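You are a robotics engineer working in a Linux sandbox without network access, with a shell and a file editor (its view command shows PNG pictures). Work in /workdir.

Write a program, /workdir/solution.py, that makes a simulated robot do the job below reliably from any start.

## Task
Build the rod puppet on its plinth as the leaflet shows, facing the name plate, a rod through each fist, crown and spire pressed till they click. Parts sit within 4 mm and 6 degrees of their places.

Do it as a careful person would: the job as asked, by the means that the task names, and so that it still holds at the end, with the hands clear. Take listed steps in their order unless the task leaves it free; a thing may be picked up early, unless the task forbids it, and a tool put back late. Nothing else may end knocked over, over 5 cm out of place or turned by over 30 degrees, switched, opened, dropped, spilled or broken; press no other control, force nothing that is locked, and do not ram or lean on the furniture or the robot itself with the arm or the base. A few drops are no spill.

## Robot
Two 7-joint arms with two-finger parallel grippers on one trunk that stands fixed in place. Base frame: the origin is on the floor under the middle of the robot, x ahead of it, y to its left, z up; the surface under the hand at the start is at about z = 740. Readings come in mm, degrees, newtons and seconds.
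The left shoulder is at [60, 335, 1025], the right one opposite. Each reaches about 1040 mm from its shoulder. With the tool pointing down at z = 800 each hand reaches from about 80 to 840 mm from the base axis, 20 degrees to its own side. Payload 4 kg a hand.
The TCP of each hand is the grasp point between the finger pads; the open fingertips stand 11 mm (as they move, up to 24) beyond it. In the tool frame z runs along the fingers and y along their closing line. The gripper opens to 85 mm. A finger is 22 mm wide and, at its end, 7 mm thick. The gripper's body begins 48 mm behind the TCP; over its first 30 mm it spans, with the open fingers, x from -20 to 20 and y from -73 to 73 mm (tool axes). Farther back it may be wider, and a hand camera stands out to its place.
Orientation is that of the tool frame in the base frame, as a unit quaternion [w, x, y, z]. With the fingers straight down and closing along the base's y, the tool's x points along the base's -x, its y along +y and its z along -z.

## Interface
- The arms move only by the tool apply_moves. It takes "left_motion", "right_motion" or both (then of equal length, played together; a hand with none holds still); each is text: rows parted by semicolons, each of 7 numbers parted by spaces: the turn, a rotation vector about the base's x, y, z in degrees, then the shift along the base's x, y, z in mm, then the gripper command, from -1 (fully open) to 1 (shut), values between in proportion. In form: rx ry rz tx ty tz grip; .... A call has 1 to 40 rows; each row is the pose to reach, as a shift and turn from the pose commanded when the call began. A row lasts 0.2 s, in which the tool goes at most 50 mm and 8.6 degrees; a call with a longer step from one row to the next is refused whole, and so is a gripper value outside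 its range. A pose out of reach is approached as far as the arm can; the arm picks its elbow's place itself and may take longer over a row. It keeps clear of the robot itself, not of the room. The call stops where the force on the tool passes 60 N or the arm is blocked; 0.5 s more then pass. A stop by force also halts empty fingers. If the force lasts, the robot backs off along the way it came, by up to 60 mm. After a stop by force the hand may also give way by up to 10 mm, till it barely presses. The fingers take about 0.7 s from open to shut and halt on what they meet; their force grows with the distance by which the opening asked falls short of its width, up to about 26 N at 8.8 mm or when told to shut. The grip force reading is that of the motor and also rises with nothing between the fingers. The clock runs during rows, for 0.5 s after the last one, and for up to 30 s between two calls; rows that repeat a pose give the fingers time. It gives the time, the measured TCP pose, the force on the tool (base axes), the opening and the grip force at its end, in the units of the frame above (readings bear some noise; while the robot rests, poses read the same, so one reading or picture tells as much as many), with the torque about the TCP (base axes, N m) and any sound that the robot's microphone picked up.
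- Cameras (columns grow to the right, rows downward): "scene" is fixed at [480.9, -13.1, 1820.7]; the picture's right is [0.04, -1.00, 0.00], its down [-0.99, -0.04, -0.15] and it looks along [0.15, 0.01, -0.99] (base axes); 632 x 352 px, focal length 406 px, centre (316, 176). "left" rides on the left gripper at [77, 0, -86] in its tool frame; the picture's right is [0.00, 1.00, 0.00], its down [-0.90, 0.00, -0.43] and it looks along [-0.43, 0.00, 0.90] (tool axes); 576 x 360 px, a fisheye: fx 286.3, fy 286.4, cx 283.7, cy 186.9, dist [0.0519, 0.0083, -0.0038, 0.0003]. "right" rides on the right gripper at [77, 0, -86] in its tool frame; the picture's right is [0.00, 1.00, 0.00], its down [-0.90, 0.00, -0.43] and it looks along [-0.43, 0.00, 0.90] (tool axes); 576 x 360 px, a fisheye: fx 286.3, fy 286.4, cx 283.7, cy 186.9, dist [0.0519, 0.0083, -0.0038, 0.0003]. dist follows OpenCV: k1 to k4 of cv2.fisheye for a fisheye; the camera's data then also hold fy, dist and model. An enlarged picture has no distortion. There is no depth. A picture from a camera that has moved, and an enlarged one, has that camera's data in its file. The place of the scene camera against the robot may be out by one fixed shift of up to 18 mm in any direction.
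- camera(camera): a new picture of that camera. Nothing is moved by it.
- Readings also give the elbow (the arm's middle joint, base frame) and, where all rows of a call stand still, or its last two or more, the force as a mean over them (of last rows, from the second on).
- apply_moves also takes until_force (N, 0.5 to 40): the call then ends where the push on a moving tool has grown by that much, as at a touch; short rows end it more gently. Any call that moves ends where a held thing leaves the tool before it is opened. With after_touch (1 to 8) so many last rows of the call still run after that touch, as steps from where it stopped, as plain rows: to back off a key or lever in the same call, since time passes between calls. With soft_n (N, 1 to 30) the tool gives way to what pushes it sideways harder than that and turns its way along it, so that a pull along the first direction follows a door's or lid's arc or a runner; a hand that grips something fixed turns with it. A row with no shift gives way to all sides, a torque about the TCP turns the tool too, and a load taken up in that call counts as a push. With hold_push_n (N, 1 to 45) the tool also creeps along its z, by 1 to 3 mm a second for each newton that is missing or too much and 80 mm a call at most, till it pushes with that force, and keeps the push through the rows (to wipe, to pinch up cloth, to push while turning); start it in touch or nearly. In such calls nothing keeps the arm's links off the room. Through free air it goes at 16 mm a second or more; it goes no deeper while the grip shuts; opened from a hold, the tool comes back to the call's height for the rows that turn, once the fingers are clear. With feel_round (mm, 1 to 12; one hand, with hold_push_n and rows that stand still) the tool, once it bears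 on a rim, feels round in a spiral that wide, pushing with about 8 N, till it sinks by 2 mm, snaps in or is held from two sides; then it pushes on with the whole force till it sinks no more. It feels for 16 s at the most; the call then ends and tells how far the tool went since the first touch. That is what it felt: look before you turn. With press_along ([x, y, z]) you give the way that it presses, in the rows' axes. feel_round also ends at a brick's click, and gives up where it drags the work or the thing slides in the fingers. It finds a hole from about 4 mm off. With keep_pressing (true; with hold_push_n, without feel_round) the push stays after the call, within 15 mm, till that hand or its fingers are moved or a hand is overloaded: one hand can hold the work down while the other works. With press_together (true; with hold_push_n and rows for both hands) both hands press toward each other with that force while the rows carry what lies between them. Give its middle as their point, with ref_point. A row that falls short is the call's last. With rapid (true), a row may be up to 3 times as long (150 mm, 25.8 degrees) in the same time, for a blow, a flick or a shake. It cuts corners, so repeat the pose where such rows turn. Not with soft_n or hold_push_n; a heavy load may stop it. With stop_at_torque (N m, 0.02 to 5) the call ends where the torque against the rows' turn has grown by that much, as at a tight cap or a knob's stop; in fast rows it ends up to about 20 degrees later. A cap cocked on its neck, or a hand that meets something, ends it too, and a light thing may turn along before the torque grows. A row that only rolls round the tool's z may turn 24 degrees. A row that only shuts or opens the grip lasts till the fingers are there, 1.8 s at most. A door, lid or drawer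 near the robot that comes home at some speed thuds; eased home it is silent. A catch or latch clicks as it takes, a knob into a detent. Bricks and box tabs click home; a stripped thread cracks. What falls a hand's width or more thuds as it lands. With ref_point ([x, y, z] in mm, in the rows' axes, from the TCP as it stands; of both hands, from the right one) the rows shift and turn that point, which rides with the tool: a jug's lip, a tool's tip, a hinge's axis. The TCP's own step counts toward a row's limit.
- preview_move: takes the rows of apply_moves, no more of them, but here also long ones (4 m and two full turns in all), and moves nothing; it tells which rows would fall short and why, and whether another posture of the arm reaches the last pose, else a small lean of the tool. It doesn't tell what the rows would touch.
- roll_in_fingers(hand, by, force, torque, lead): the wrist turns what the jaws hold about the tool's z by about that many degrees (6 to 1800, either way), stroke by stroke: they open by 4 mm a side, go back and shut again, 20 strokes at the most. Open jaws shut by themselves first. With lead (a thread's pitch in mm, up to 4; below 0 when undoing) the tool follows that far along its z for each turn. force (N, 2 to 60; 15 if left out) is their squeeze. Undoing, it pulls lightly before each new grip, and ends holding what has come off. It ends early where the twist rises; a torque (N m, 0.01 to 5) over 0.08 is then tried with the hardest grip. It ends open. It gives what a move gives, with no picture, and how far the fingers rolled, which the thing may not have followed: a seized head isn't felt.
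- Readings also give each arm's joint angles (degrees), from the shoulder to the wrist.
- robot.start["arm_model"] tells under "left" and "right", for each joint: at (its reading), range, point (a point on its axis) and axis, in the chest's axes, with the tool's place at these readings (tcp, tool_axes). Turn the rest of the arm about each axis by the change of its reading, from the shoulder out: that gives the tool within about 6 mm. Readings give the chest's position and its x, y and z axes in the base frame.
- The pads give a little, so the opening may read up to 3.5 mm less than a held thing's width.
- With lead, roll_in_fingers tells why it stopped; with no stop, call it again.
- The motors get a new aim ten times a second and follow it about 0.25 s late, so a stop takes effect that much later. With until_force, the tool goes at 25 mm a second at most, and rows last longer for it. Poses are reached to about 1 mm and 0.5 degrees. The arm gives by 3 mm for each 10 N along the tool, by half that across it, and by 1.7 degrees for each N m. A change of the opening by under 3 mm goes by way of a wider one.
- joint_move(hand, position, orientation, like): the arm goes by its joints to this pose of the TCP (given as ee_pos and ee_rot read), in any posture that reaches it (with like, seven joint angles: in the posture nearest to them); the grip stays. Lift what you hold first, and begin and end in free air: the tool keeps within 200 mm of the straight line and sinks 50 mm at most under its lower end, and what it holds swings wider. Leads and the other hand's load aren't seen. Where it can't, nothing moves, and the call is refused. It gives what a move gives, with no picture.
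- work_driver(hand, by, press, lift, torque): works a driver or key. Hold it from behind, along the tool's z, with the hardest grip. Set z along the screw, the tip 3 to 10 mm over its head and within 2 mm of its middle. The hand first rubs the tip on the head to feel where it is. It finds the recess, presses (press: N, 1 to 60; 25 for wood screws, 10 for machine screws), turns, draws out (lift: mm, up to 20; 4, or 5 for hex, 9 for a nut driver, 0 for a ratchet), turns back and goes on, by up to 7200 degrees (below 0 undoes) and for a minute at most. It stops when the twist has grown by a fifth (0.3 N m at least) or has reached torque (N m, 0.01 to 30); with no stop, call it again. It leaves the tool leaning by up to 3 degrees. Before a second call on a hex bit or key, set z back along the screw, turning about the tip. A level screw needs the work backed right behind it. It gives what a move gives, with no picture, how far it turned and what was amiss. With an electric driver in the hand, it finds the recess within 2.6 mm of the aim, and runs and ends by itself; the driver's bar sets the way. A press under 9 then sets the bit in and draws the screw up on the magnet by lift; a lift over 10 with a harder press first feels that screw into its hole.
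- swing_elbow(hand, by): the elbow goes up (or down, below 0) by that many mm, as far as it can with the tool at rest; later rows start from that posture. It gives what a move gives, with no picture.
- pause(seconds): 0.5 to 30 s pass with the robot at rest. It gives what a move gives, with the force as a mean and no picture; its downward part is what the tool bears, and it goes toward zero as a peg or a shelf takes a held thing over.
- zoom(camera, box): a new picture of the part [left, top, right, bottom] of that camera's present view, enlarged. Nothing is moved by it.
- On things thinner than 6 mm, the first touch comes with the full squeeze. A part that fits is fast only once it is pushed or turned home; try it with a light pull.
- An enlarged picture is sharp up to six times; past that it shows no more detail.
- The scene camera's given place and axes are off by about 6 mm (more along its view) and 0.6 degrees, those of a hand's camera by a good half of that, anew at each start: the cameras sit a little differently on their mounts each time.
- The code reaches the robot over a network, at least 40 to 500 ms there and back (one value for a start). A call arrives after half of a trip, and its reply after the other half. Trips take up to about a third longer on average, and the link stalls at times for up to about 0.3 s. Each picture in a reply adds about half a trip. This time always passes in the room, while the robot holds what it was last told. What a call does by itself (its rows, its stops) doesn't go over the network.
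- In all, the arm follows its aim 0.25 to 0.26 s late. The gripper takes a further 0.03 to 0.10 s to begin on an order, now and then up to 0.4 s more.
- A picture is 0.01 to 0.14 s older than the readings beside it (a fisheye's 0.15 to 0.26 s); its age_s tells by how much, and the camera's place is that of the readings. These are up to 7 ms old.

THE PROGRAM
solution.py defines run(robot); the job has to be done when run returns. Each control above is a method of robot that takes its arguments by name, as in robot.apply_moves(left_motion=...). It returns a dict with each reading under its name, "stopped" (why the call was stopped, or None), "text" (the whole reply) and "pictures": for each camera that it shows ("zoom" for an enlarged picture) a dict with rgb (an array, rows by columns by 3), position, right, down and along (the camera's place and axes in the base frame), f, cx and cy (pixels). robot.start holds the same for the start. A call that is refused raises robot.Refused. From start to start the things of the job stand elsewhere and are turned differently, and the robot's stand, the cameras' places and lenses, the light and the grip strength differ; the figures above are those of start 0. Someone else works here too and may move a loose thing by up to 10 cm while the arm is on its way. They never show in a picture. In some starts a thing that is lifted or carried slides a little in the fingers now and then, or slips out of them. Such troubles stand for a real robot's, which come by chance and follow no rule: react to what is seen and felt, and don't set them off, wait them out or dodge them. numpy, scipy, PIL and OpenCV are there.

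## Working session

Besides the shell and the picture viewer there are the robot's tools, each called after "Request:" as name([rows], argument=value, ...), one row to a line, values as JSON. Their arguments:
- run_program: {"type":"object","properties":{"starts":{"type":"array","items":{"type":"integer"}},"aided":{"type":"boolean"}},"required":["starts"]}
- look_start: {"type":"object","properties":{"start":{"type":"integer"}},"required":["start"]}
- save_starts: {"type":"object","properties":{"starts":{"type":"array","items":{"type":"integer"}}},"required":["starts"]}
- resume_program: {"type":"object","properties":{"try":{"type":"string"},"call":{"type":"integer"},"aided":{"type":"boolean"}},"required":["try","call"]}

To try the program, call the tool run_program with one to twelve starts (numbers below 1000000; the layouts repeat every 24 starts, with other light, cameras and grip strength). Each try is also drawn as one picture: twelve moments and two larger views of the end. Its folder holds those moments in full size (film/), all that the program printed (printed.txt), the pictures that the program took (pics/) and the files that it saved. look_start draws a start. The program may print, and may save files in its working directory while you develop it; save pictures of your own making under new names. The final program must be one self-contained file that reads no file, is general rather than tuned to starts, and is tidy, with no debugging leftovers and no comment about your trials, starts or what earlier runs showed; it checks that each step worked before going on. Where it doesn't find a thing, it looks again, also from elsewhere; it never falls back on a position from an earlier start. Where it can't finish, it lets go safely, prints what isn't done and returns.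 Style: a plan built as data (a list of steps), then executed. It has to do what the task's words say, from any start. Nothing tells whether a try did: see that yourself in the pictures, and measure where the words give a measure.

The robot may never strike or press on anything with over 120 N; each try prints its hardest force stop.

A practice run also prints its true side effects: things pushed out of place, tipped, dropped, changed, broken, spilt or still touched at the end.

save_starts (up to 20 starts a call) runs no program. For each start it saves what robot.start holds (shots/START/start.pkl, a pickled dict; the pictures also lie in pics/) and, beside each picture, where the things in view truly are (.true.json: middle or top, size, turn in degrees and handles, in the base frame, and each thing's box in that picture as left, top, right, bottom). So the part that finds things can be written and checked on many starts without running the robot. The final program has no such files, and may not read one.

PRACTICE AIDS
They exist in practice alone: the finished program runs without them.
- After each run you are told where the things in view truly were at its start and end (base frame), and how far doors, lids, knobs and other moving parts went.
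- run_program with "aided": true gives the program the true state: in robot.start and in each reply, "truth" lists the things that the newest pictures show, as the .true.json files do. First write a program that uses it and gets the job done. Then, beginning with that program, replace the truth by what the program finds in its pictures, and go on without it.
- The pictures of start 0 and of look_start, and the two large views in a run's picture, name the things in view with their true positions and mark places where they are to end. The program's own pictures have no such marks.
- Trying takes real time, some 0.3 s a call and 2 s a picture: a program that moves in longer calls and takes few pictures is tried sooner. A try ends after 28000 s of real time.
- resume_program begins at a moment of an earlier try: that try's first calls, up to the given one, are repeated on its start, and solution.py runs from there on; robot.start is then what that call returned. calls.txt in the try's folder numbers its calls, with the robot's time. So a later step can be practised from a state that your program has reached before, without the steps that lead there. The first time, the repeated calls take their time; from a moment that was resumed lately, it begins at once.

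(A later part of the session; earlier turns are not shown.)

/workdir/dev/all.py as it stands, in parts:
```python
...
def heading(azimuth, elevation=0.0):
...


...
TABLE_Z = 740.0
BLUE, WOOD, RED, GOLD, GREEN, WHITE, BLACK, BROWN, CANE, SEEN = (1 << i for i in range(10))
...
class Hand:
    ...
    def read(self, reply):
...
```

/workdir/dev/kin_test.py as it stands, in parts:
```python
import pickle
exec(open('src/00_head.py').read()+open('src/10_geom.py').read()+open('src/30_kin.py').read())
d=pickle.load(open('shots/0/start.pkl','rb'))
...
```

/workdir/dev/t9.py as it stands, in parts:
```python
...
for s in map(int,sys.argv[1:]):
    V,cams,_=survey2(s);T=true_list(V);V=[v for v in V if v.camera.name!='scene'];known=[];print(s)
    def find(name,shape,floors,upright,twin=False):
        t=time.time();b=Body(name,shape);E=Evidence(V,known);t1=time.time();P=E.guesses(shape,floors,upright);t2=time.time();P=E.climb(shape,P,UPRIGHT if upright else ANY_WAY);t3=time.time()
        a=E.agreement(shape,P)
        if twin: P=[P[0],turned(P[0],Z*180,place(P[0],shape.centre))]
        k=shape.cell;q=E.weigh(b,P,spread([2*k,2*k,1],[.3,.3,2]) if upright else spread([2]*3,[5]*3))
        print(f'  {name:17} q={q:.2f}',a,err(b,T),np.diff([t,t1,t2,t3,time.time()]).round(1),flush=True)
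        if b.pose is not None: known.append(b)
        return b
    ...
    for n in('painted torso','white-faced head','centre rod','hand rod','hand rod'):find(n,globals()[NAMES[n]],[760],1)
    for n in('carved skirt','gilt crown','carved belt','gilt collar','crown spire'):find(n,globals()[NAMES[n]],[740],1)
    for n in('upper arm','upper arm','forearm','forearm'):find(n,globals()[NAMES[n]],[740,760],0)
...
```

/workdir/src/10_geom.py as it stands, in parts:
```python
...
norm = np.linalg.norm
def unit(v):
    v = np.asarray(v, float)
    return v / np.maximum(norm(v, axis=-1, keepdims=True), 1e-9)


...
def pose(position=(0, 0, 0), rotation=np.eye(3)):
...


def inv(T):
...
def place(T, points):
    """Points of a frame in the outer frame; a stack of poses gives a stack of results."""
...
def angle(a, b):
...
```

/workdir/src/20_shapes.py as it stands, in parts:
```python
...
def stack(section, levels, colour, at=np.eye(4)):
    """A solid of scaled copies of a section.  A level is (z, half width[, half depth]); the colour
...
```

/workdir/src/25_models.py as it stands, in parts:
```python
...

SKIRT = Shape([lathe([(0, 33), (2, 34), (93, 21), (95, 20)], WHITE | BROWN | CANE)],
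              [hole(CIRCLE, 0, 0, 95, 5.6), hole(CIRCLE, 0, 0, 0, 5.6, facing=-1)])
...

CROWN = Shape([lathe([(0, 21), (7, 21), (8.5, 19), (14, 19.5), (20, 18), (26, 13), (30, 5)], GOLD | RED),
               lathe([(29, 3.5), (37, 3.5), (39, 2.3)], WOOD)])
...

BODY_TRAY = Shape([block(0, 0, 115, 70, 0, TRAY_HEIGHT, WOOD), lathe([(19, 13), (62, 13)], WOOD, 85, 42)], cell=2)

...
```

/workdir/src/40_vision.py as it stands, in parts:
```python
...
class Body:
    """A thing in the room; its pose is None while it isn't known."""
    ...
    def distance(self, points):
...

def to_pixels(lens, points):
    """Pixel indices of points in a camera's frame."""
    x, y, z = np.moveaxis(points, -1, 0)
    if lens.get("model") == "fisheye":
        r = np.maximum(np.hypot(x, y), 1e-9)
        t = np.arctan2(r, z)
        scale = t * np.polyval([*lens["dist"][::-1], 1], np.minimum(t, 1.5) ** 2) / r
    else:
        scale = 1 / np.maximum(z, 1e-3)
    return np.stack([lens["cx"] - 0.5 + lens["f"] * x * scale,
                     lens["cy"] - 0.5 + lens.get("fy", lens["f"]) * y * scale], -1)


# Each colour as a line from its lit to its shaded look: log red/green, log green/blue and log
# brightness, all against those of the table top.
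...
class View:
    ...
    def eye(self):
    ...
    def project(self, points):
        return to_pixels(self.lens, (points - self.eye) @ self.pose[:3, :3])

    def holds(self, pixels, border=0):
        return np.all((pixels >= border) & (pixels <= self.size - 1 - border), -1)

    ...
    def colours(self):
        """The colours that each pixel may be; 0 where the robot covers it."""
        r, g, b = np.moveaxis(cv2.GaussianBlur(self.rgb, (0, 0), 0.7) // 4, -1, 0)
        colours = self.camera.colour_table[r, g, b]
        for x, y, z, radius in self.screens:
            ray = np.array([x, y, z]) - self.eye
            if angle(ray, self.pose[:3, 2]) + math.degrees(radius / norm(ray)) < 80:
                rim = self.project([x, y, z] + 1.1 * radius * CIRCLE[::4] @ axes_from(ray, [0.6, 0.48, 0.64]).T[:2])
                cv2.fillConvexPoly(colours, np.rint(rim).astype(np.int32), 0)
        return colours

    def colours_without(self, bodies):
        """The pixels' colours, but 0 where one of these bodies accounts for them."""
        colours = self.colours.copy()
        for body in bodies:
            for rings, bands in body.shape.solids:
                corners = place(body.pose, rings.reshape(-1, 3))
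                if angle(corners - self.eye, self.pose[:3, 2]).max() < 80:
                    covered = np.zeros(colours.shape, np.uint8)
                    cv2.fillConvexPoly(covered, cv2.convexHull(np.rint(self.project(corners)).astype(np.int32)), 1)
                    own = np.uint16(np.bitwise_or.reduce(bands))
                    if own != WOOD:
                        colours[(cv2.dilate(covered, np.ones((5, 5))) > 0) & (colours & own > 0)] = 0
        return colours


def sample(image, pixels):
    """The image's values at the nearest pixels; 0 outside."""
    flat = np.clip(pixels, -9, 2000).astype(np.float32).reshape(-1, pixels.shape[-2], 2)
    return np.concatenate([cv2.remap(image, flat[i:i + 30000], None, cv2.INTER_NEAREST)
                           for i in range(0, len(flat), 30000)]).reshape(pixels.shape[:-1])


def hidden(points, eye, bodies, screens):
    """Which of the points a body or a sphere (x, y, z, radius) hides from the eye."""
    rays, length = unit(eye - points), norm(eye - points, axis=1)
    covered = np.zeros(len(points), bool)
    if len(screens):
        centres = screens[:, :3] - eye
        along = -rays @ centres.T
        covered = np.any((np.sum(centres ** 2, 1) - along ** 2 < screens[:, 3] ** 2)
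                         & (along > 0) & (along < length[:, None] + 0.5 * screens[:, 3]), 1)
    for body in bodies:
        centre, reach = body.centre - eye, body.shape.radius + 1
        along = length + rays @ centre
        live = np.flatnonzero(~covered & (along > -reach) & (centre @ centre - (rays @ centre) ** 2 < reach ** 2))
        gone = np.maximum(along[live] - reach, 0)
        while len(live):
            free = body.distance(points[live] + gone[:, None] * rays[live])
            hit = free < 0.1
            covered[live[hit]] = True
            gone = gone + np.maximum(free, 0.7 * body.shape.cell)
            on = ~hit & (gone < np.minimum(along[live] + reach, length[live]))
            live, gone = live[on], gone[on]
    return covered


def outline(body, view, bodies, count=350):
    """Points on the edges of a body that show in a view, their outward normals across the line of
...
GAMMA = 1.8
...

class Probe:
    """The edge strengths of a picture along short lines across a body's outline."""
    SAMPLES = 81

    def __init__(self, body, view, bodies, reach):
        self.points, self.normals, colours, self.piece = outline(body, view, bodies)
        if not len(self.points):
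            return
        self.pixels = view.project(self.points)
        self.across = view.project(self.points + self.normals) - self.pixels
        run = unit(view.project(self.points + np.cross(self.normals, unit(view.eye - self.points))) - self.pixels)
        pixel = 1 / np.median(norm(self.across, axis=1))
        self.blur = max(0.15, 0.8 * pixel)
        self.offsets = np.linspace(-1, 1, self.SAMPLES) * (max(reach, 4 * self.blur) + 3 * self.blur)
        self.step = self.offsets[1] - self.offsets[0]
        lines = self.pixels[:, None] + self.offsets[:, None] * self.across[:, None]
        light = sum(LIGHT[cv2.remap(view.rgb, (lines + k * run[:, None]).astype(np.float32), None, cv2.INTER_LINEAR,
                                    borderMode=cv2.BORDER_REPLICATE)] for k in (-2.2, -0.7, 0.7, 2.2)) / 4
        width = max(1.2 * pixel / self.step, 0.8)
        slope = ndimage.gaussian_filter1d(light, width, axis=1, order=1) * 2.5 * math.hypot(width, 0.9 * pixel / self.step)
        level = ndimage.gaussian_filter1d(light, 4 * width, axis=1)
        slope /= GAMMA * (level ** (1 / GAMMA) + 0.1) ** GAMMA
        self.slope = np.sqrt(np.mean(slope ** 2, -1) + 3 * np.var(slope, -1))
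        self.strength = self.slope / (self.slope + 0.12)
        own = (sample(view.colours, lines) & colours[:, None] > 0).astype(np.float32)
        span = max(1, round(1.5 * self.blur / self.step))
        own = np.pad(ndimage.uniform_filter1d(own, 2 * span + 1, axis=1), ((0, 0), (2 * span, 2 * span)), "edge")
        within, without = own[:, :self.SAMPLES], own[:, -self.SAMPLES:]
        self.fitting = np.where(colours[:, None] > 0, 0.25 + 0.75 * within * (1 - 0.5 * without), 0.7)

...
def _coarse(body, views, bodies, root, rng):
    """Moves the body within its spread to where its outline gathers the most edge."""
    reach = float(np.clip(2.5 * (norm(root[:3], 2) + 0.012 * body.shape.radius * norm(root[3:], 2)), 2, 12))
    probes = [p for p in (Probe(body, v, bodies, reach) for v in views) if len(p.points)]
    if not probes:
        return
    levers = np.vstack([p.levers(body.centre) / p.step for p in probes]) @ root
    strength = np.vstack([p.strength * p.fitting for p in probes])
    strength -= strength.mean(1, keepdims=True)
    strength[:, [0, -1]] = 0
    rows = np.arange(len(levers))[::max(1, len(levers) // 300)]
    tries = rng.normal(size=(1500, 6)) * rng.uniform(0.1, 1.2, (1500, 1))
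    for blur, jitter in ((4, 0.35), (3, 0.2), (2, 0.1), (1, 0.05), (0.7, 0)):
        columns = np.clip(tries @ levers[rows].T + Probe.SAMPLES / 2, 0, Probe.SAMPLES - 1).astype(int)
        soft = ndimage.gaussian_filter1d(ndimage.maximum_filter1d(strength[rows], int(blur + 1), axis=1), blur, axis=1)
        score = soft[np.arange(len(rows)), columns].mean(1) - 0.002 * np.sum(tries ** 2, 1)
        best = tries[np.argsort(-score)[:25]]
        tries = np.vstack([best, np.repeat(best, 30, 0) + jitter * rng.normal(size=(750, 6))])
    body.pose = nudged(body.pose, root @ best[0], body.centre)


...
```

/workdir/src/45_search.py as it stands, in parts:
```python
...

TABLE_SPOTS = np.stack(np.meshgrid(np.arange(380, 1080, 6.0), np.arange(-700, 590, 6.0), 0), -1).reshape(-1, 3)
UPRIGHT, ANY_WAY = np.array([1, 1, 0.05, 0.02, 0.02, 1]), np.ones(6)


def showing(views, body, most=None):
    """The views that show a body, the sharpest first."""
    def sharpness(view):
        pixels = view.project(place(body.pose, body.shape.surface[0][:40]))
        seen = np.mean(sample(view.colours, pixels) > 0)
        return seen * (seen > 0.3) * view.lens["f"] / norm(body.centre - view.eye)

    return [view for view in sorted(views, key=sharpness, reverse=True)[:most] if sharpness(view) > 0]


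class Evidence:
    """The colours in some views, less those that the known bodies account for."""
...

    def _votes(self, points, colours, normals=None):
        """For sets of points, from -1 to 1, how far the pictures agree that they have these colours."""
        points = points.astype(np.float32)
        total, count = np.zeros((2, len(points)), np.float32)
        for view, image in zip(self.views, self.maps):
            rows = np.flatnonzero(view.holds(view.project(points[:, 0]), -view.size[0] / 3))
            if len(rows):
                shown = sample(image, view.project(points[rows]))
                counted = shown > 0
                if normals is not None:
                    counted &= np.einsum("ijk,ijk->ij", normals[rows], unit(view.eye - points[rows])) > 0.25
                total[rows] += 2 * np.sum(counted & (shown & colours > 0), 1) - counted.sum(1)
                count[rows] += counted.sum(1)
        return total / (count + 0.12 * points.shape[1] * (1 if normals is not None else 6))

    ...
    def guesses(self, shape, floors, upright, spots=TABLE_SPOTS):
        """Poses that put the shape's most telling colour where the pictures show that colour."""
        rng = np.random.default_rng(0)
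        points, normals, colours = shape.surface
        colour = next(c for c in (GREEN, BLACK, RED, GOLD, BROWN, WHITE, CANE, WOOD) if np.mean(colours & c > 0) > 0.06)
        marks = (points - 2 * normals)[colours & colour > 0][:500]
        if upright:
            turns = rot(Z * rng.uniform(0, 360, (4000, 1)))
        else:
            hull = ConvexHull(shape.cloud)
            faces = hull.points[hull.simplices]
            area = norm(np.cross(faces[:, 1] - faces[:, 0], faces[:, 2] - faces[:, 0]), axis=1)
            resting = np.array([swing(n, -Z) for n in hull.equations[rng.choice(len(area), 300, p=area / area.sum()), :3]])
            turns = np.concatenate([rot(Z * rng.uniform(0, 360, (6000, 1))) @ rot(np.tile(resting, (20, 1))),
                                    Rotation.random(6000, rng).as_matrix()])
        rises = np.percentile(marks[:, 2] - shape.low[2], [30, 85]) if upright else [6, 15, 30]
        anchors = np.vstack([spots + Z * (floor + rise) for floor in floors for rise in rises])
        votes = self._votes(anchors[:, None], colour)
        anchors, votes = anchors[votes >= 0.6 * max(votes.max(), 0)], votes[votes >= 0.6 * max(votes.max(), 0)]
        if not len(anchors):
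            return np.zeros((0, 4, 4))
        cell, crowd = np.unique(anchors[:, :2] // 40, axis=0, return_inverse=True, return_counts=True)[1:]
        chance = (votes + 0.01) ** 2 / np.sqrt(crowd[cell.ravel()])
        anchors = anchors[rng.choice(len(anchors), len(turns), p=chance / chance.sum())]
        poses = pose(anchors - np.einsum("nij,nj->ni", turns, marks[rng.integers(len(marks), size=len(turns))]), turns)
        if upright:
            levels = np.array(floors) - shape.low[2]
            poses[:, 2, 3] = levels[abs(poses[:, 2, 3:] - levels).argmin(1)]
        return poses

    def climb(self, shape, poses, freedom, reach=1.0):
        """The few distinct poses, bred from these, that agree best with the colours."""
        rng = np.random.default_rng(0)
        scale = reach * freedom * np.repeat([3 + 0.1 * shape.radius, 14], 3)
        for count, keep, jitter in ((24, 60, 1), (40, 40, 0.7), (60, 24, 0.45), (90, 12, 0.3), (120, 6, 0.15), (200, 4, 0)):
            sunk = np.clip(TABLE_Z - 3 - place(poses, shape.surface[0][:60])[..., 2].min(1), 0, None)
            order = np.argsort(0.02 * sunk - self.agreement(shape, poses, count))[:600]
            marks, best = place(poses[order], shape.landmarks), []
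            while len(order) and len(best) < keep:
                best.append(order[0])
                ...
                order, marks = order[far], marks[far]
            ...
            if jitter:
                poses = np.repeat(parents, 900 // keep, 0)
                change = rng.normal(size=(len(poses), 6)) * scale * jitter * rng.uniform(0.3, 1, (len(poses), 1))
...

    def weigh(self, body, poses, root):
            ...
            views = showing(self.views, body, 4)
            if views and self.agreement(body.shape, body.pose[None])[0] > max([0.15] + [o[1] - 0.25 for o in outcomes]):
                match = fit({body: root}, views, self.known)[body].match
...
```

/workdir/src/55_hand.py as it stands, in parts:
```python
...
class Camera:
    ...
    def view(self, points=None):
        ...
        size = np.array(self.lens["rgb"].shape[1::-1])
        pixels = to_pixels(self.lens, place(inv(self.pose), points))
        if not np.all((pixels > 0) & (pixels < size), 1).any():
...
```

```bash
cd /workdir && python3 - <<'E'
s=open('src/45_search.py').read()
i=s.index("TABLE_SPOTS =");j=s.index("def showing(")
s=s[:i]+'''UPRIGHT, ANY_WAY = np.array([1, 1, 0.05, 0.02, 0.02, 1]), np.ones(6)


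'''+s[j:]
i=s.index("    def _votes(");j=s.index("        if upright:\n            turns")
s=s[:i]+'''    def _shown(self, points):
        """For each view: the sets of points that lie near its frame, and the colours there."""
        for view, image in zip(self.views, self.maps):
            rows = np.flatnonzero(view.holds(view.project(points[:, 0]), -view.size[0] / 4))
            if len(rows):
                yield view, rows, sample(image, view.project(points[rows]))

    def votes(self, points, colour):
        """From -1 to 1, how far the views agree that the points have this colour."""
        total, count = np.zeros((2, len(points)))
        for _, rows, shown in self._shown(points[:, None]):
            total[rows] += 2 * (shown[:, 0] & colour > 0) - 1.0 * (shown[:, 0] > 0)
            count[rows] += shown[:, 0] > 0
        return total / (count + 0.7)

    def agreement(self, shape, poses, count=120):
        """From -1 to 1, how far the views show the shape's colours at these poses, and not round them."""
        points, normals, colours = (v[:count] for v in shape.surface)
        halo = points + normals * (4 + 0.05 * shape.radius)
        ringed = (shape.distance(halo) > 3.5) & ((colours != WOOD) | np.all(colours == WOOD))
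        weights = np.mean(colours[:, None] == colours, 1) ** -0.4 * np.where(colours == WOOD, 0.4, 1)
        weights /= weights.mean()
        sums = np.zeros((4, len(poses)))
        for view, rows, shown in self._shown(place(poses, np.vstack([points, halo[ringed]])).astype(np.float32)):
            facing = unit(place(inv(poses[rows]), view.eye) - shape.centre) @ normals.T
            front, rim = facing > 0.25, abs(facing[:, ringed]) < 0.35
            seen, own = shown > 0, shown & np.r_[colours, colours[ringed]] > 0
            n = len(points)
            sums[:, rows] += [(front & own[:, :n]) @ weights, (front & seen[:, :n]) @ weights,
                              np.sum(rim & own[:, n:], 1), np.sum(rim & seen[:, n:], 1)]
        return (2 * sums[0] - sums[1]) / (sums[1] + 0.15 * count) - 0.8 * sums[2] / (sums[3] + 1)

    def table(self):
        """The spots of a grid that lie on the table top."""
        spots = np.stack(np.meshgrid(np.arange(300, 1100, 6.0), np.arange(-800, 700, 6.0), 0), -1).reshape(-1, 3)
        blue = self.votes(spots + Z * TABLE_Z, BLUE).reshape(250, -1) > 0.5
        patches = ndimage.label(ndimage.binary_opening(blue, np.ones((4, 4))))[0].ravel()
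        sides = ConvexHull(spots[patches == np.bincount(patches)[1:].argmax() + 1, :2]).equations
        return spots[np.all(spots[:, :2] @ sides[:, :2].T + sides[:, 2] < 10, 1)]

    def guesses(self, shape, spots, floors, upright):
        """Poses that put the shape's most telling colour where the pictures show that colour."""
        rng = np.random.default_rng(0)
        points, normals, colours = shape.surface
        colour = min((c for c in np.unique(colours) if np.mean(colours == c) > 0.06),
                     key=lambda c: [bool(c & common) for common in (WOOD, WHITE, CANE, BROWN, BLACK, GOLD, RED)])
        marks = (points - 2 * normals)[colours == colour][:500]
'''+s[j:]
s=s.replace("(4000, 1)","(1500, 1)").replace("(6000, 1)","(3000, 1)").replace("(20, 1)","(10, 1)").replace("random(6000","random(3000")
s=s.replace("        votes = self._votes(anchors[:, None], colour)\n","        votes = self.votes(anchors, colour)\n")
s=s.replace("((24, 60, 1), (40, 40, 0.7), (60, 24, 0.45), (90, 12, 0.3), (120, 6, 0.15), (200, 4, 0))","((30, 50, 1), (50, 30, 0.7), (70, 16, 0.45), (100, 8, 0.25), (160, 3, 0))").replace("900 // keep","400 // keep")
s=s.replace("max([0.15] + [o[1] - 0.25 for o in outcomes])","max([0.1] + [o[1] - 0.15 for o in outcomes])")
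open('src/45_search.py','w').write(s)
s=open('src/40_vision.py').read()
s=s.replace("        return to_pixels(self.lens, (points - self.eye) @ self.pose[:3, :3])","        T = self.pose.astype(points.dtype)\n        return to_pixels(self.lens, ((points - T[:3, 3]).reshape(-1, 3) @ T[:3, :3]).reshape(points.shape))")
s=s.replace('''        scale = t * np.polyval([*lens["dist"][::-1], 1], np.minimum(t, 1.5) ** 2) / r
''','''        k1, k2, k3, k4 = map(float, lens["dist"])
        s = np.minimum(t, 1.5) ** 2
        scale = t * (1 + s * (k1 + s * (k2 + s * (k3 + s * k4)))) / r
''').replace("        return np.all((pixels >= border) & (pixels <= self.size - 1 - border), -1)","        inside = (pixels >= border) & (pixels <= self.size - 1 - border)\n        return inside[..., 0] & inside[..., 1]")
s=s.replace("rim = self.project([x, y, z] + 1.1","rim = self.project(np.array([x, y, z]) + 1.1").replace("if own != WOOD:","if own & ~(WOOD | BROWN):").replace("own & ~(WOOD | BROWN)","own not in (WOOD, BROWN)")
s=s.replace("                    own = np.uint16(np.bitwise_or.reduce(bands))\n                    if own not in (WOOD, BROWN):\n                        colours[","                    colours[").replace("                if angle(corners - self.eye, self.pose[:3, 2]).max() < 80:","                own = np.uint16(np.bitwise_or.reduce(bands))\n                if own not in (WOOD, BROWN) and angle(corners - self.eye, self.pose[:3, 2]).max() < 80:")
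open('src/40_vision.py','w').write(s)
s=open('src/10_geom.py').read()
s=s.replace("    return v / np.maximum(norm(v, axis=-1, keepdims=True), 1e-9)","    return v / np.sqrt(np.einsum(\"...i,...i->...\", v, v) + 1e-24)[..., None]")
open('src/10_geom.py','w').write(s)
s=open('src/25_models.py').read()
s=s.replace("WHITE | BROWN | CANE","WHITE | WOOD | CANE")
s=s.replace("BODY_TRAY =","# Each tray with the homes of the parts that it holds.\n\nBODY_TRAY =")
open('src/25_models.py','w').write(s)
s=open('dev/t9.py').read()
s=s.replace("known=[];print(s)","known=[];spots=Evidence(V,[]).table();print(s,len(spots),spots[np.abs(spots[:,0]-600)<4][:,1].min())").replace("E.guesses(shape,floors,upright)","E.guesses(shape,spots,floors,upright)")
open('dev/t9.py','w').write(s)
E
python3 -m cProfile -o /tmp/prof dev/t9.py 19 17 | sed 's/np.float64//g'; python3 -c "
import pstats;pstats.Stats('/tmp/prof').sort_stats('tottime').print_stats(14)" | tail -18 | cut -c1-150
```

```text
19 22510 -680.0
  puppet plinth     q=0.89 [0.71 0.72 0.5 ] d=0.9 tilt=0/0 yaw=-0 [0.  0.6 0.7 2.3]
  leaflet           q=0.15 [0.38 0.37 0.38]  [0.  0.7 0.5 2. ]
  limb tray         q=0.13 [0.58 0.61 0.58]  [0.1 2.7 0.5 0.7]
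  body tray         q=0.30 [0.73 0.7  0.68]  [0.1 0.7 0.5 0.8]
   trays [array([455.2, 166.4]), array([984.4,  43.7])]
  gilt back wing    q=0.56 [0.25 0.2  0.18] d=1.5 tilt=0/0 yaw=-0 [0.1 0.6 0.6 3.7]
  painted torso     q=0.65 [0.42 0.53 0.34] d=2.0 tilt=0/0 yaw=-3 [0.1 0.9 0.7 2.4]
  white-faced head  q=0.49 [0.24 0.22 0.3 ] d=9.9 tilt=0/0 yaw=177 [0.2 0.4 0.6 3.3]
  centre rod        q=0.59 [ 0.42 -0.27 -0.26] d=1.5 tilt=0/0 [0.3 0.3 0.4 1.1]
  hand rod          q=0.65 [ 0.38  0.29 -0.4 ] d=1.2 tilt=0/0 [0.3 0.3 0.3 1.8]
  hand rod          q=0.59 [ 0.28 -0.39 -0.46] d=1.3 tilt=0/0 [0.3 0.1 0.3 0.9]
  carved skirt      q=0.85 [0.74 0.46 0.37] d=1.6 tilt=0/0 [0.4 1.2 0.6 1. ]
  gilt crown        q=0.69 [0.59 0.41 0.17] d=155.5 tilt=0/0 [0.3 0.2 0.4 0.7]
  carved belt       q=0.00 [-0.33 -0.3  -0.39]  [0.4 0.3 0.6 0.1]
  gilt collar       q=0.80 [0.59 0.5  0.51] d=1.8 tilt=0/0 [0.4 0.2 0.5 2.4]
  crown spire       q=0.78 [0.83 0.51 0.29] d=1.3 tilt=0/0 [0.4 0.2 0.5 0.8]
  upper arm         q=0.66 [0.53 0.38 0.37] d=1.2 tilt=96/90 yaw=0 [0.5 0.8 1.1 2.9]
  upper arm         q=0.59 [0.33 0.27 0.17] d=1.7 tilt=92/90 yaw=1 [0.6 0.5 0.9 3.5]
  forearm           q=0.00 [-0.39 -0.37 -0.46]  [1.  0.9 1.3 0.1]
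  forearm           q=0.00 [-0.39 -0.37 -0.46]  [0.9 0.7 1.1 0.1]
17 19709 -704.0
  puppet plinth     q=0.86 [0.82 0.78 0.56] d=2.1 tilt=0/0 yaw=0 [0.  0.2 0.8 2.2]
  leaflet           q=0.22 [0.31 0.34 0.3 ]  [0.  0.2 0.5 1.4]
  limb tray         q=0.32 [0.88 0.86 0.8 ]  [0.1 0.2 0.5 1.7]
  body tray         q=0.22 [0.84 0.9  0.82]  [0.1 0.2 0.5 1.5]
   trays [array([433.3, 170.5]), array([1084.5,   18.2])]
  gilt back wing    q=0.53 [0.15 0.12 0.1 ] d=1.9 tilt=0/0 yaw=-0 [0.1 0.2 0.7 2.4]
  painted torso     q=0.54 [0.57 0.4  0.42] d=1.9 tilt=0/0 yaw=6 [0.1 0.2 0.7 3.7]
  white-faced head  q=0.52 [0.31 0.21 0.25] d=8.3 tilt=0/0 yaw=159 [0.2 0.2 0.7 3.2]
  centre rod        q=0.00 [ 0.08 -0.33 -0.32]  [0.3 0.2 0.6 0.1]
  hand rod          q=0.00 [ 0.02 -0.2  -0.52]  [0.3 0.2 0.6 0.1]
  hand rod          q=0.00 [ 0.02 -0.2  -0.52]  [0.3 0.2 0.6 0.1]
  carved skirt      q=0.78 [0.62 0.36 0.39] d=2.5 tilt=0/0 [0.3 0.2 0.8 1.4]
  gilt crown        q=0.57 [0.47 0.34 0.14] d=406.5 tilt=0/0 [0.3 0.2 0.7 2.2]
  carved belt       q=0.00 [-0.38 -0.41 -0.4 ]  [0.3 0.2 0.7 0.1]
  gilt collar       q=0.75 [0.64 0.47 0.57] d=2.8 tilt=0/0 [0.4 0.2 0.7 2.4]
  crown spire       q=0.72 [0.75 0.34 0.31] d=2.3 tilt=0/0 [0.3 0.1 0.5 1.3]
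  upper arm         q=0.59 [0.43 0.4  0.36] d=2.3 tilt=91/90 yaw=-1 [0.5 0.6 1.2 3.1]
  upper arm         q=0.00 [-0.59 -0.57 -0.57]  [0.6 0.5 1.1 0.1]
  forearm           q=0.00 [-0.3  -0.39 -0.39]  [0.5 0.7 1.2 0.1]
  forearm           q=0.00 [-0.3  -0.39 -0.39]  [0.6 0.6 1.1 0.1]

   ncalls  tottime  percall  cumtime  percall filename:lineno(function)
     3080   20.010    0.006   20.010    0.006 {built-in method scipy.ndimage._nd_image.correlate1d}
    34070   11.720    0.000   15.931    0.000 /workdir/dev/all.py:443(to_pixels)
    34070    8.197    0.000   24.502    0.001 /workdir/dev/all.py:510(project)
   107129    5.841    0.000    5.841    0.000 {method 'reduce' of 'numpy.ufunc' objects}
      720    4.431    0.006   14.434    0.020 /workdir/dev/all.py:536(colours_without)
      391    4.397    0.011   28.001    0.072 /workdir/dev/all.py:811(agreement)
    16082    4.062    0.000    4.062    0.000 {remap}
     6300    3.257    0.001    5.340    0.001 /workdir/dev/all.py:623(<genexpr>)
      112    3.161    0.028   19.699    0.176 /workdir/dev/all.py:679(_coarse)
     1319    2.928    0.002    8.042    0.006 /workdir/dev/all.py:557(hidden)
     1260    2.882    0.002   46.774    0.037 /workdir/dev/all.py:611(__init__)
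    45573    2.771    0.000    3.113    0.000 /workdir/dev/all.py:54(place)
    24101    2.353    0.000    9.005    0.000 /workdir/dev/all.py:241(distance)
       16    2.184    0.137    4.939    0.309 /workdir/dev/all.py:226(_field)
```

```bash
cd /workdir && python3 - <<'E'
s=open('src/45_search.py').read()
i=s.index("    def agreement(");j=s.index("    def table(")
s=s[:i]+'''    def agreement(self, shape, poses, count=120):
        """From -1 to 1, how far the views show the shape's colours at these poses, and not round them."""
        points, colours, weights = (v[:2 * count] for v in aspects(shape))
        sums = np.zeros((4, len(poses)))
        for view, rows, shown in self._shown(place(poses, points).astype(np.float32)):
            sight = place(inv(poses[rows]), view.eye) - shape.centre
            counted = weights.T[(sight @ DIRECTIONS.T).argmax(1)] * (shown > 0)
            own = counted * (shown & colours > 0)
            sums[:, rows] += [own[:, ::2].sum(1), counted[:, ::2].sum(1), own[:, 1::2].sum(1), counted[:, 1::2].sum(1)]
        return (2 * sums[0] - sums[1]) / (sums[1] + 0.15 * count) - 0.8 * (sums[2] + 0.5) / (sums[3] + 2)

'''+s[j:]
s=s.replace('''def showing(''','''DIRECTIONS = heading(137.508 * np.arange(120), np.degrees(np.arcsin(np.linspace(-0.99, 0.99, 120))))


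@lru_cache(maxsize=None)
def aspects(shape):
    """Points on a shape and, in turns, points just off it; their colours; and how much each counts from
    each direction: the former where they show, the latter where they lie beside the outline."""
    points, normals, colours = (v[:300] for v in shape.surface)
    body, far = Body("", shape, np.eye(4)), 20 * shape.radius
    halo = points + unit(normals + unit(points - shape.centre)) * (4 + 0.05 * shape.radius)
    weight = np.mean(colours[:, None] == colours, 1) ** -0.4 * np.where(colours == WOOD, 0.3, 1)
    weights = np.zeros((len(points), 2, len(DIRECTIONS)), np.float32)
    for k, direction in enumerate(DIRECTIONS):
        lifted = points + 1.5 * shape.cell * normals
        shows = (normals @ direction > 0.25) & ~hidden(lifted, far * direction, [body], ())
        beside = ~hidden(halo - 2 * shape.radius * direction, far * direction, [body], (), 2.5)
        weights[:, :, k] = np.c_[shows, beside] * weight[:, None] / weight.mean()
    return np.stack([points, halo], 1).reshape(-1, 3), np.repeat(colours, 2), weights.reshape(-1, len(DIRECTIONS))


def showing(''')
s=s.replace("UPRIGHT, ANY_WAY = np.array([1, 1, 0.05, 0.02, 0.02, 1]), np.ones(6)\n\n\n","UPRIGHT, ANY_WAY = np.array([1, 1, 0.05, 0.02, 0.02, 1]), np.ones(6)\n")
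s=s.replace("((30, 50, 1), (50, 30, 0.7), (70, 16, 0.45), (100, 8, 0.25), (160, 3, 0))","((25, 50, 1), (45, 30, 0.7), (70, 16, 0.45), (100, 8, 0.25), (160, 3, 0))")
open('src/45_search.py','w').write(s)
s=open('src/40_vision.py').read()
s=s.replace("def hidden(points, eye, bodies, screens):","def hidden(points, eye, bodies, screens, graze=0.1):").replace("hit = free < 0.1","hit = free < graze").replace("body.shape.radius + 1\n","body.shape.radius + graze\n")
i=s.index("def to_pixels(");j=s.index("# Each colour as a line")
s=s[:i]+'''def to_pixels(lens, eye, points):
    """Pixel indices of points in a camera with this lens at this pose."""
    T = inv(eye).astype(points.dtype)
    x, y, z = T[:3, :3] @ points.reshape(-1, 3).T + T[:3, 3:]
    if lens.get("model") == "fisheye":
        r = np.sqrt(x * x + y * y + 1e-12)
        t = np.arctan2(r, z)
        k1, k2, k3, k4 = map(float, lens["dist"])
        s = np.minimum(t, 1.5) ** 2
        scale = t * (1 + s * (k1 + s * (k2 + s * (k3 + s * k4)))) / r
    else:
        scale = 1 / np.maximum(z, 1e-3)
    return np.stack([lens["cx"] - 0.5 + lens["f"] * x * scale,
                     lens["cy"] - 0.5 + lens.get("fy", lens["f"]) * y * scale], -1).reshape(*points.shape[:-1], 2)


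'''+s[j:]
i=s.index("        T = self.pose.astype(points.dtype)");j=s.index("    def holds(")
s=s[:i]+"        return to_pixels(self.lens, self.pose, points)\n\n"+s[j:]
s=s.replace('''        slope = ndimage.gaussian_filter1d(light, width, axis=1, order=1) * 2.5 * math.hypot(width, 0.9 * pixel / self.step)
        level = ndimage.gaussian_filter1d(light, 4 * width, axis=1)
        slope /= GAMMA * (level ** (1 / GAMMA) + 0.1) ** GAMMA
        self.slope = np.sqrt(np.mean(slope ** 2, -1) + 3 * np.var(slope, -1))
''','''        slope = np.gradient(smooth(light, width), axis=1) * 2.5 * math.hypot(width, 0.9 * pixel / self.step)
        r, g, b = np.moveaxis(slope / (GAMMA * (smooth(light, 4 * width) + 0.05)), -1, 0)
        self.slope = np.sqrt(((r + g + b) / 3) ** 2 + 0.45 * ((r - g) ** 2 + (g - b) ** 2 + (b - r) ** 2))
''').replace("class Probe:",'''def smooth(rows, width):
    return cv2.GaussianBlur(rows, (2 * math.ceil(2.5 * width) + 1, 1), width, borderType=cv2.BORDER_REPLICATE)


class Probe:''').replace("soft = ndimage.gaussian_filter1d(ndimage.maximum_filter1d(strength[rows], int(blur + 1), axis=1), blur, axis=1)","soft = smooth(ndimage.maximum_filter1d(strength[rows], int(blur + 1), axis=1), blur)")
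i=s.index("        colours = self.colours.copy()");j=s.index("def sample(")
s=s[:i]+'''        covered = np.zeros(self.colours.shape, np.uint16)
        for body in bodies:
            for rings, bands in body.shape.solids:
                corners, own = place(body.pose, rings.reshape(-1, 3)), int(np.bitwise_or.reduce(bands))
                if own not in (WOOD, BROWN) and angle(corners - self.eye, self.pose[:3, 2]).max() < 80:
                    hull = cv2.convexHull(np.rint(self.project(corners)).astype(np.int32))
                    x, y, width, height = cv2.boundingRect(hull)
                    patch = covered[max(y - 3, 0):max(y + height + 3, 0), max(x - 3, 0):max(x + width + 3, 0)]
                    if patch.size:
                        solid, hull = np.zeros_like(patch), hull - [max(x - 3, 0), max(y - 3, 0)]
                        patch |= cv2.polylines(cv2.fillConvexPoly(solid, hull, own), [hull], True, own, 4)
        return self.colours * (self.colours & covered == 0)


'''+s[j:]
open('src/40_vision.py','w').write(s)
s=open('src/55_hand.py').read()
s=s.replace("to_pixels(self.lens, place(inv(self.pose), points))","to_pixels(self.lens, self.pose, points)")
open('src/55_hand.py','w').write(s)
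s=open('src/25_models.py').read()
s=s.replace("(26, 13), (30, 5)], GOLD | RED)","(26, 13), (30, 5)], [GOLD | RED] * 4 + [GOLD] * 2)")
open('src/25_models.py','w').write(s)
s=open('dev/t9.py').read()
s=s.replace("'gilt crown','carved belt'","'carved belt','gilt crown'")
open('dev/t9.py','w').write(s)
E
python3 -m cProfile -o /tmp/prof dev/t9.py 19 17 | sed 's/np.float64//g'; python3 -c "
import pstats;pstats.Stats('/tmp/prof').sort_stats('tottime').print_stats(8)" | tail -11 | cut -c1-150
```

```text
19 22510 -680.0
  puppet plinth     q=0.91 [0.78 0.82 0.79] d=0.9 tilt=0/0 yaw=-0 [0.  0.7 1.3 1.4]
  leaflet           q=0.65 [0.85 0.82 0.75]  [0.  0.9 2.  1.9]
  limb tray         q=0.37 [0.77 0.71 0.74]  [0.1 2.3 1.7 0.7]
  body tray         q=0.43 [0.85 0.83 0.83]  [0.1 1.4 1.6 0.6]
   trays [array([439.4,   6.9]), array([1008.4,    2.1])]
  gilt back wing    q=0.52 [0.23 0.14 0.04] d=1.2 tilt=0/0 yaw=-1 [0.  0.5 1.8 1.6]
  painted torso     q=0.67 [0.61 0.61 0.52] d=3.8 tilt=0/0 yaw=5 [0.1 0.7 1.7 2.3]
  white-faced head  q=0.24 [0.28 0.33 0.24] d=964.9 tilt=0/0 yaw=-89 [0.1 0.4 1.4 1.9]
  centre rod        q=0.54 [0.24 0.1  0.17] d=1.6 tilt=0/0 [0.1 0.3 1.4 1.5]
  hand rod          q=0.63 [0.29 0.22 0.08] d=1.2 tilt=0/0 [0.2 0.4 1.1 1.3]
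  hand rod          q=0.57 [0.25 0.16 0.01] d=1.3 tilt=0/0 [0.1 0.1 0.4 1.3]
  carved skirt      q=0.89 [0.89 0.61 0.59] d=1.6 tilt=0/0 [0.2 1.3 1.5 0.9]
  carved belt       q=0.77 [0.71 0.57 0.46] d=1.7 tilt=0/0 [0.2 0.3 1.3 1.6]
  gilt crown        q=0.73 [0.56 0.24 0.26] d=1.5 tilt=0/0 [0.2 0.4 1.6 0.7]
  gilt collar       q=0.80 [0.62 0.47 0.42] d=1.9 tilt=0/0 [0.2 0.2 1.  1.1]
  crown spire       q=0.81 [0.91 0.58 0.59] d=1.3 tilt=0/0 [0.2 0.2 1.2 0.6]
  upper arm         q=0.25 [0.58 0.63 0.56] d=563.3 tilt=170/90 yaw=129 [0.2 0.8 1.6 2.1]
  upper arm         q=0.57 [0.6  0.49 0.51] d=1.5 tilt=110/90 yaw=11 [0.2 0.4 0.8 1.6]
  forearm           q=0.03 [0.28 0.21 0.26] d=435.5 tilt=151/3 yaw=-100 [0.3 0.5 1.5 1.6]
  forearm           q=0.10 [0.36 0.29 0.24] d=431.3 tilt=19/3 yaw=-132 [0.3 0.3 0.6 1.7]
17 19709 -704.0
  puppet plinth     q=0.94 [0.93 0.89 0.82] d=2.1 tilt=0/0 yaw=0 [0.  0.1 0.4 1. ]
  leaflet           q=0.63 [0.9  0.88 0.78]  [0.  0.1 0.4 1.4]
  limb tray         q=0.31 [0.77 0.77 0.76]  [0.  0.1 0.4 1.1]
  body tray         q=0.40 [0.87 0.87 0.86]  [0.  0.1 0.3 0.5]
   trays [array([436. ,  27.2]), array([1035.2,  103.9])]
  gilt back wing    q=0.00 [ 0.09 -0.01  0.02]  [0.  0.1 0.4 0.1]
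  painted torso     q=0.31 [0.71 0.64 0.64] d=367.8 tilt=0/0 yaw=-139 [0.  0.1 0.4 1.7]
  white-faced head  q=0.24 [0.62 0.49 0.39] d=428.0 tilt=0/0 yaw=-83 [0.1 0.1 0.4 1.5]
  centre rod        q=0.00 [0.07 0.07 0.08]  [0.1 0.1 0.3 0. ]
  hand rod          q=0.05 [0.23 0.18 0.08] d=270.6 tilt=1/0 [0.1 0.1 0.3 1.2]
  hand rod          q=0.04 [ 0.15 -0.03 -0.02] d=280.3 tilt=0/0 [0.1 0.1 0.3 0.7]
  carved skirt      q=0.84 [0.77 0.67 0.66] d=2.6 tilt=0/0 [0.1 0.1 0.4 1.8]
  carved belt       q=0.69 [0.65 0.54 0.44] d=3.6 tilt=0/0 [0.1 0.1 0.4 1. ]
  gilt crown        q=0.60 [0.47 0.21 0.15] d=0.7 tilt=0/0 [0.1 0.1 0.5 0.6]
  gilt collar       q=0.73 [0.63 0.6  0.53] d=2.8 tilt=0/0 [0.1 0.1 0.4 1.5]
  crown spire       q=0.76 [0.88 0.43 0.48] d=2.3 tilt=0/0 [0.2 0.1 0.4 0.5]
  upper arm         q=0.35 [0.68 0.7  0.68] d=545.3 tilt=172/90 yaw=89 [0.2 0.3 0.8 1.9]
  upper arm         q=0.61 [0.5  0.48 0.41] d=0.9 tilt=90/90 yaw=-1 [0.2 0.3 0.8 1.7]
  forearm           q=0.00 [-0.21 -0.29 -0.29]  [0.3 0.3 0.6 0.1]
  forearm           q=0.00 [-0.21 -0.29 -0.29]  [0.4 0.4 0.6 0. ]
   ncalls  tottime  percall  cumtime  percall filename:lineno(function)
    38160   11.518    0.000   16.214    0.000 /workdir/dev/all.py:443(to_pixels)
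     5653    8.168    0.001   25.555    0.005 /workdir/dev/all.py:559(hidden)
    97950    8.162    0.000   19.403    0.000 /workdir/dev/all.py:241(distance)
     4246    5.285    0.001    5.285    0.001 {GaussianBlur}
   200769    4.479    0.000    4.479    0.000 {method 'reduce' of 'numpy.ufunc' objects}
    18894    4.029    0.000    4.029    0.000 {remap}
     8700    3.826    0.000    6.229    0.001 /workdir/dev/all.py:629(<genexpr>)
      409    3.527    0.009   34.864    0.085 /workdir/dev/all.py:834(agreement)
```

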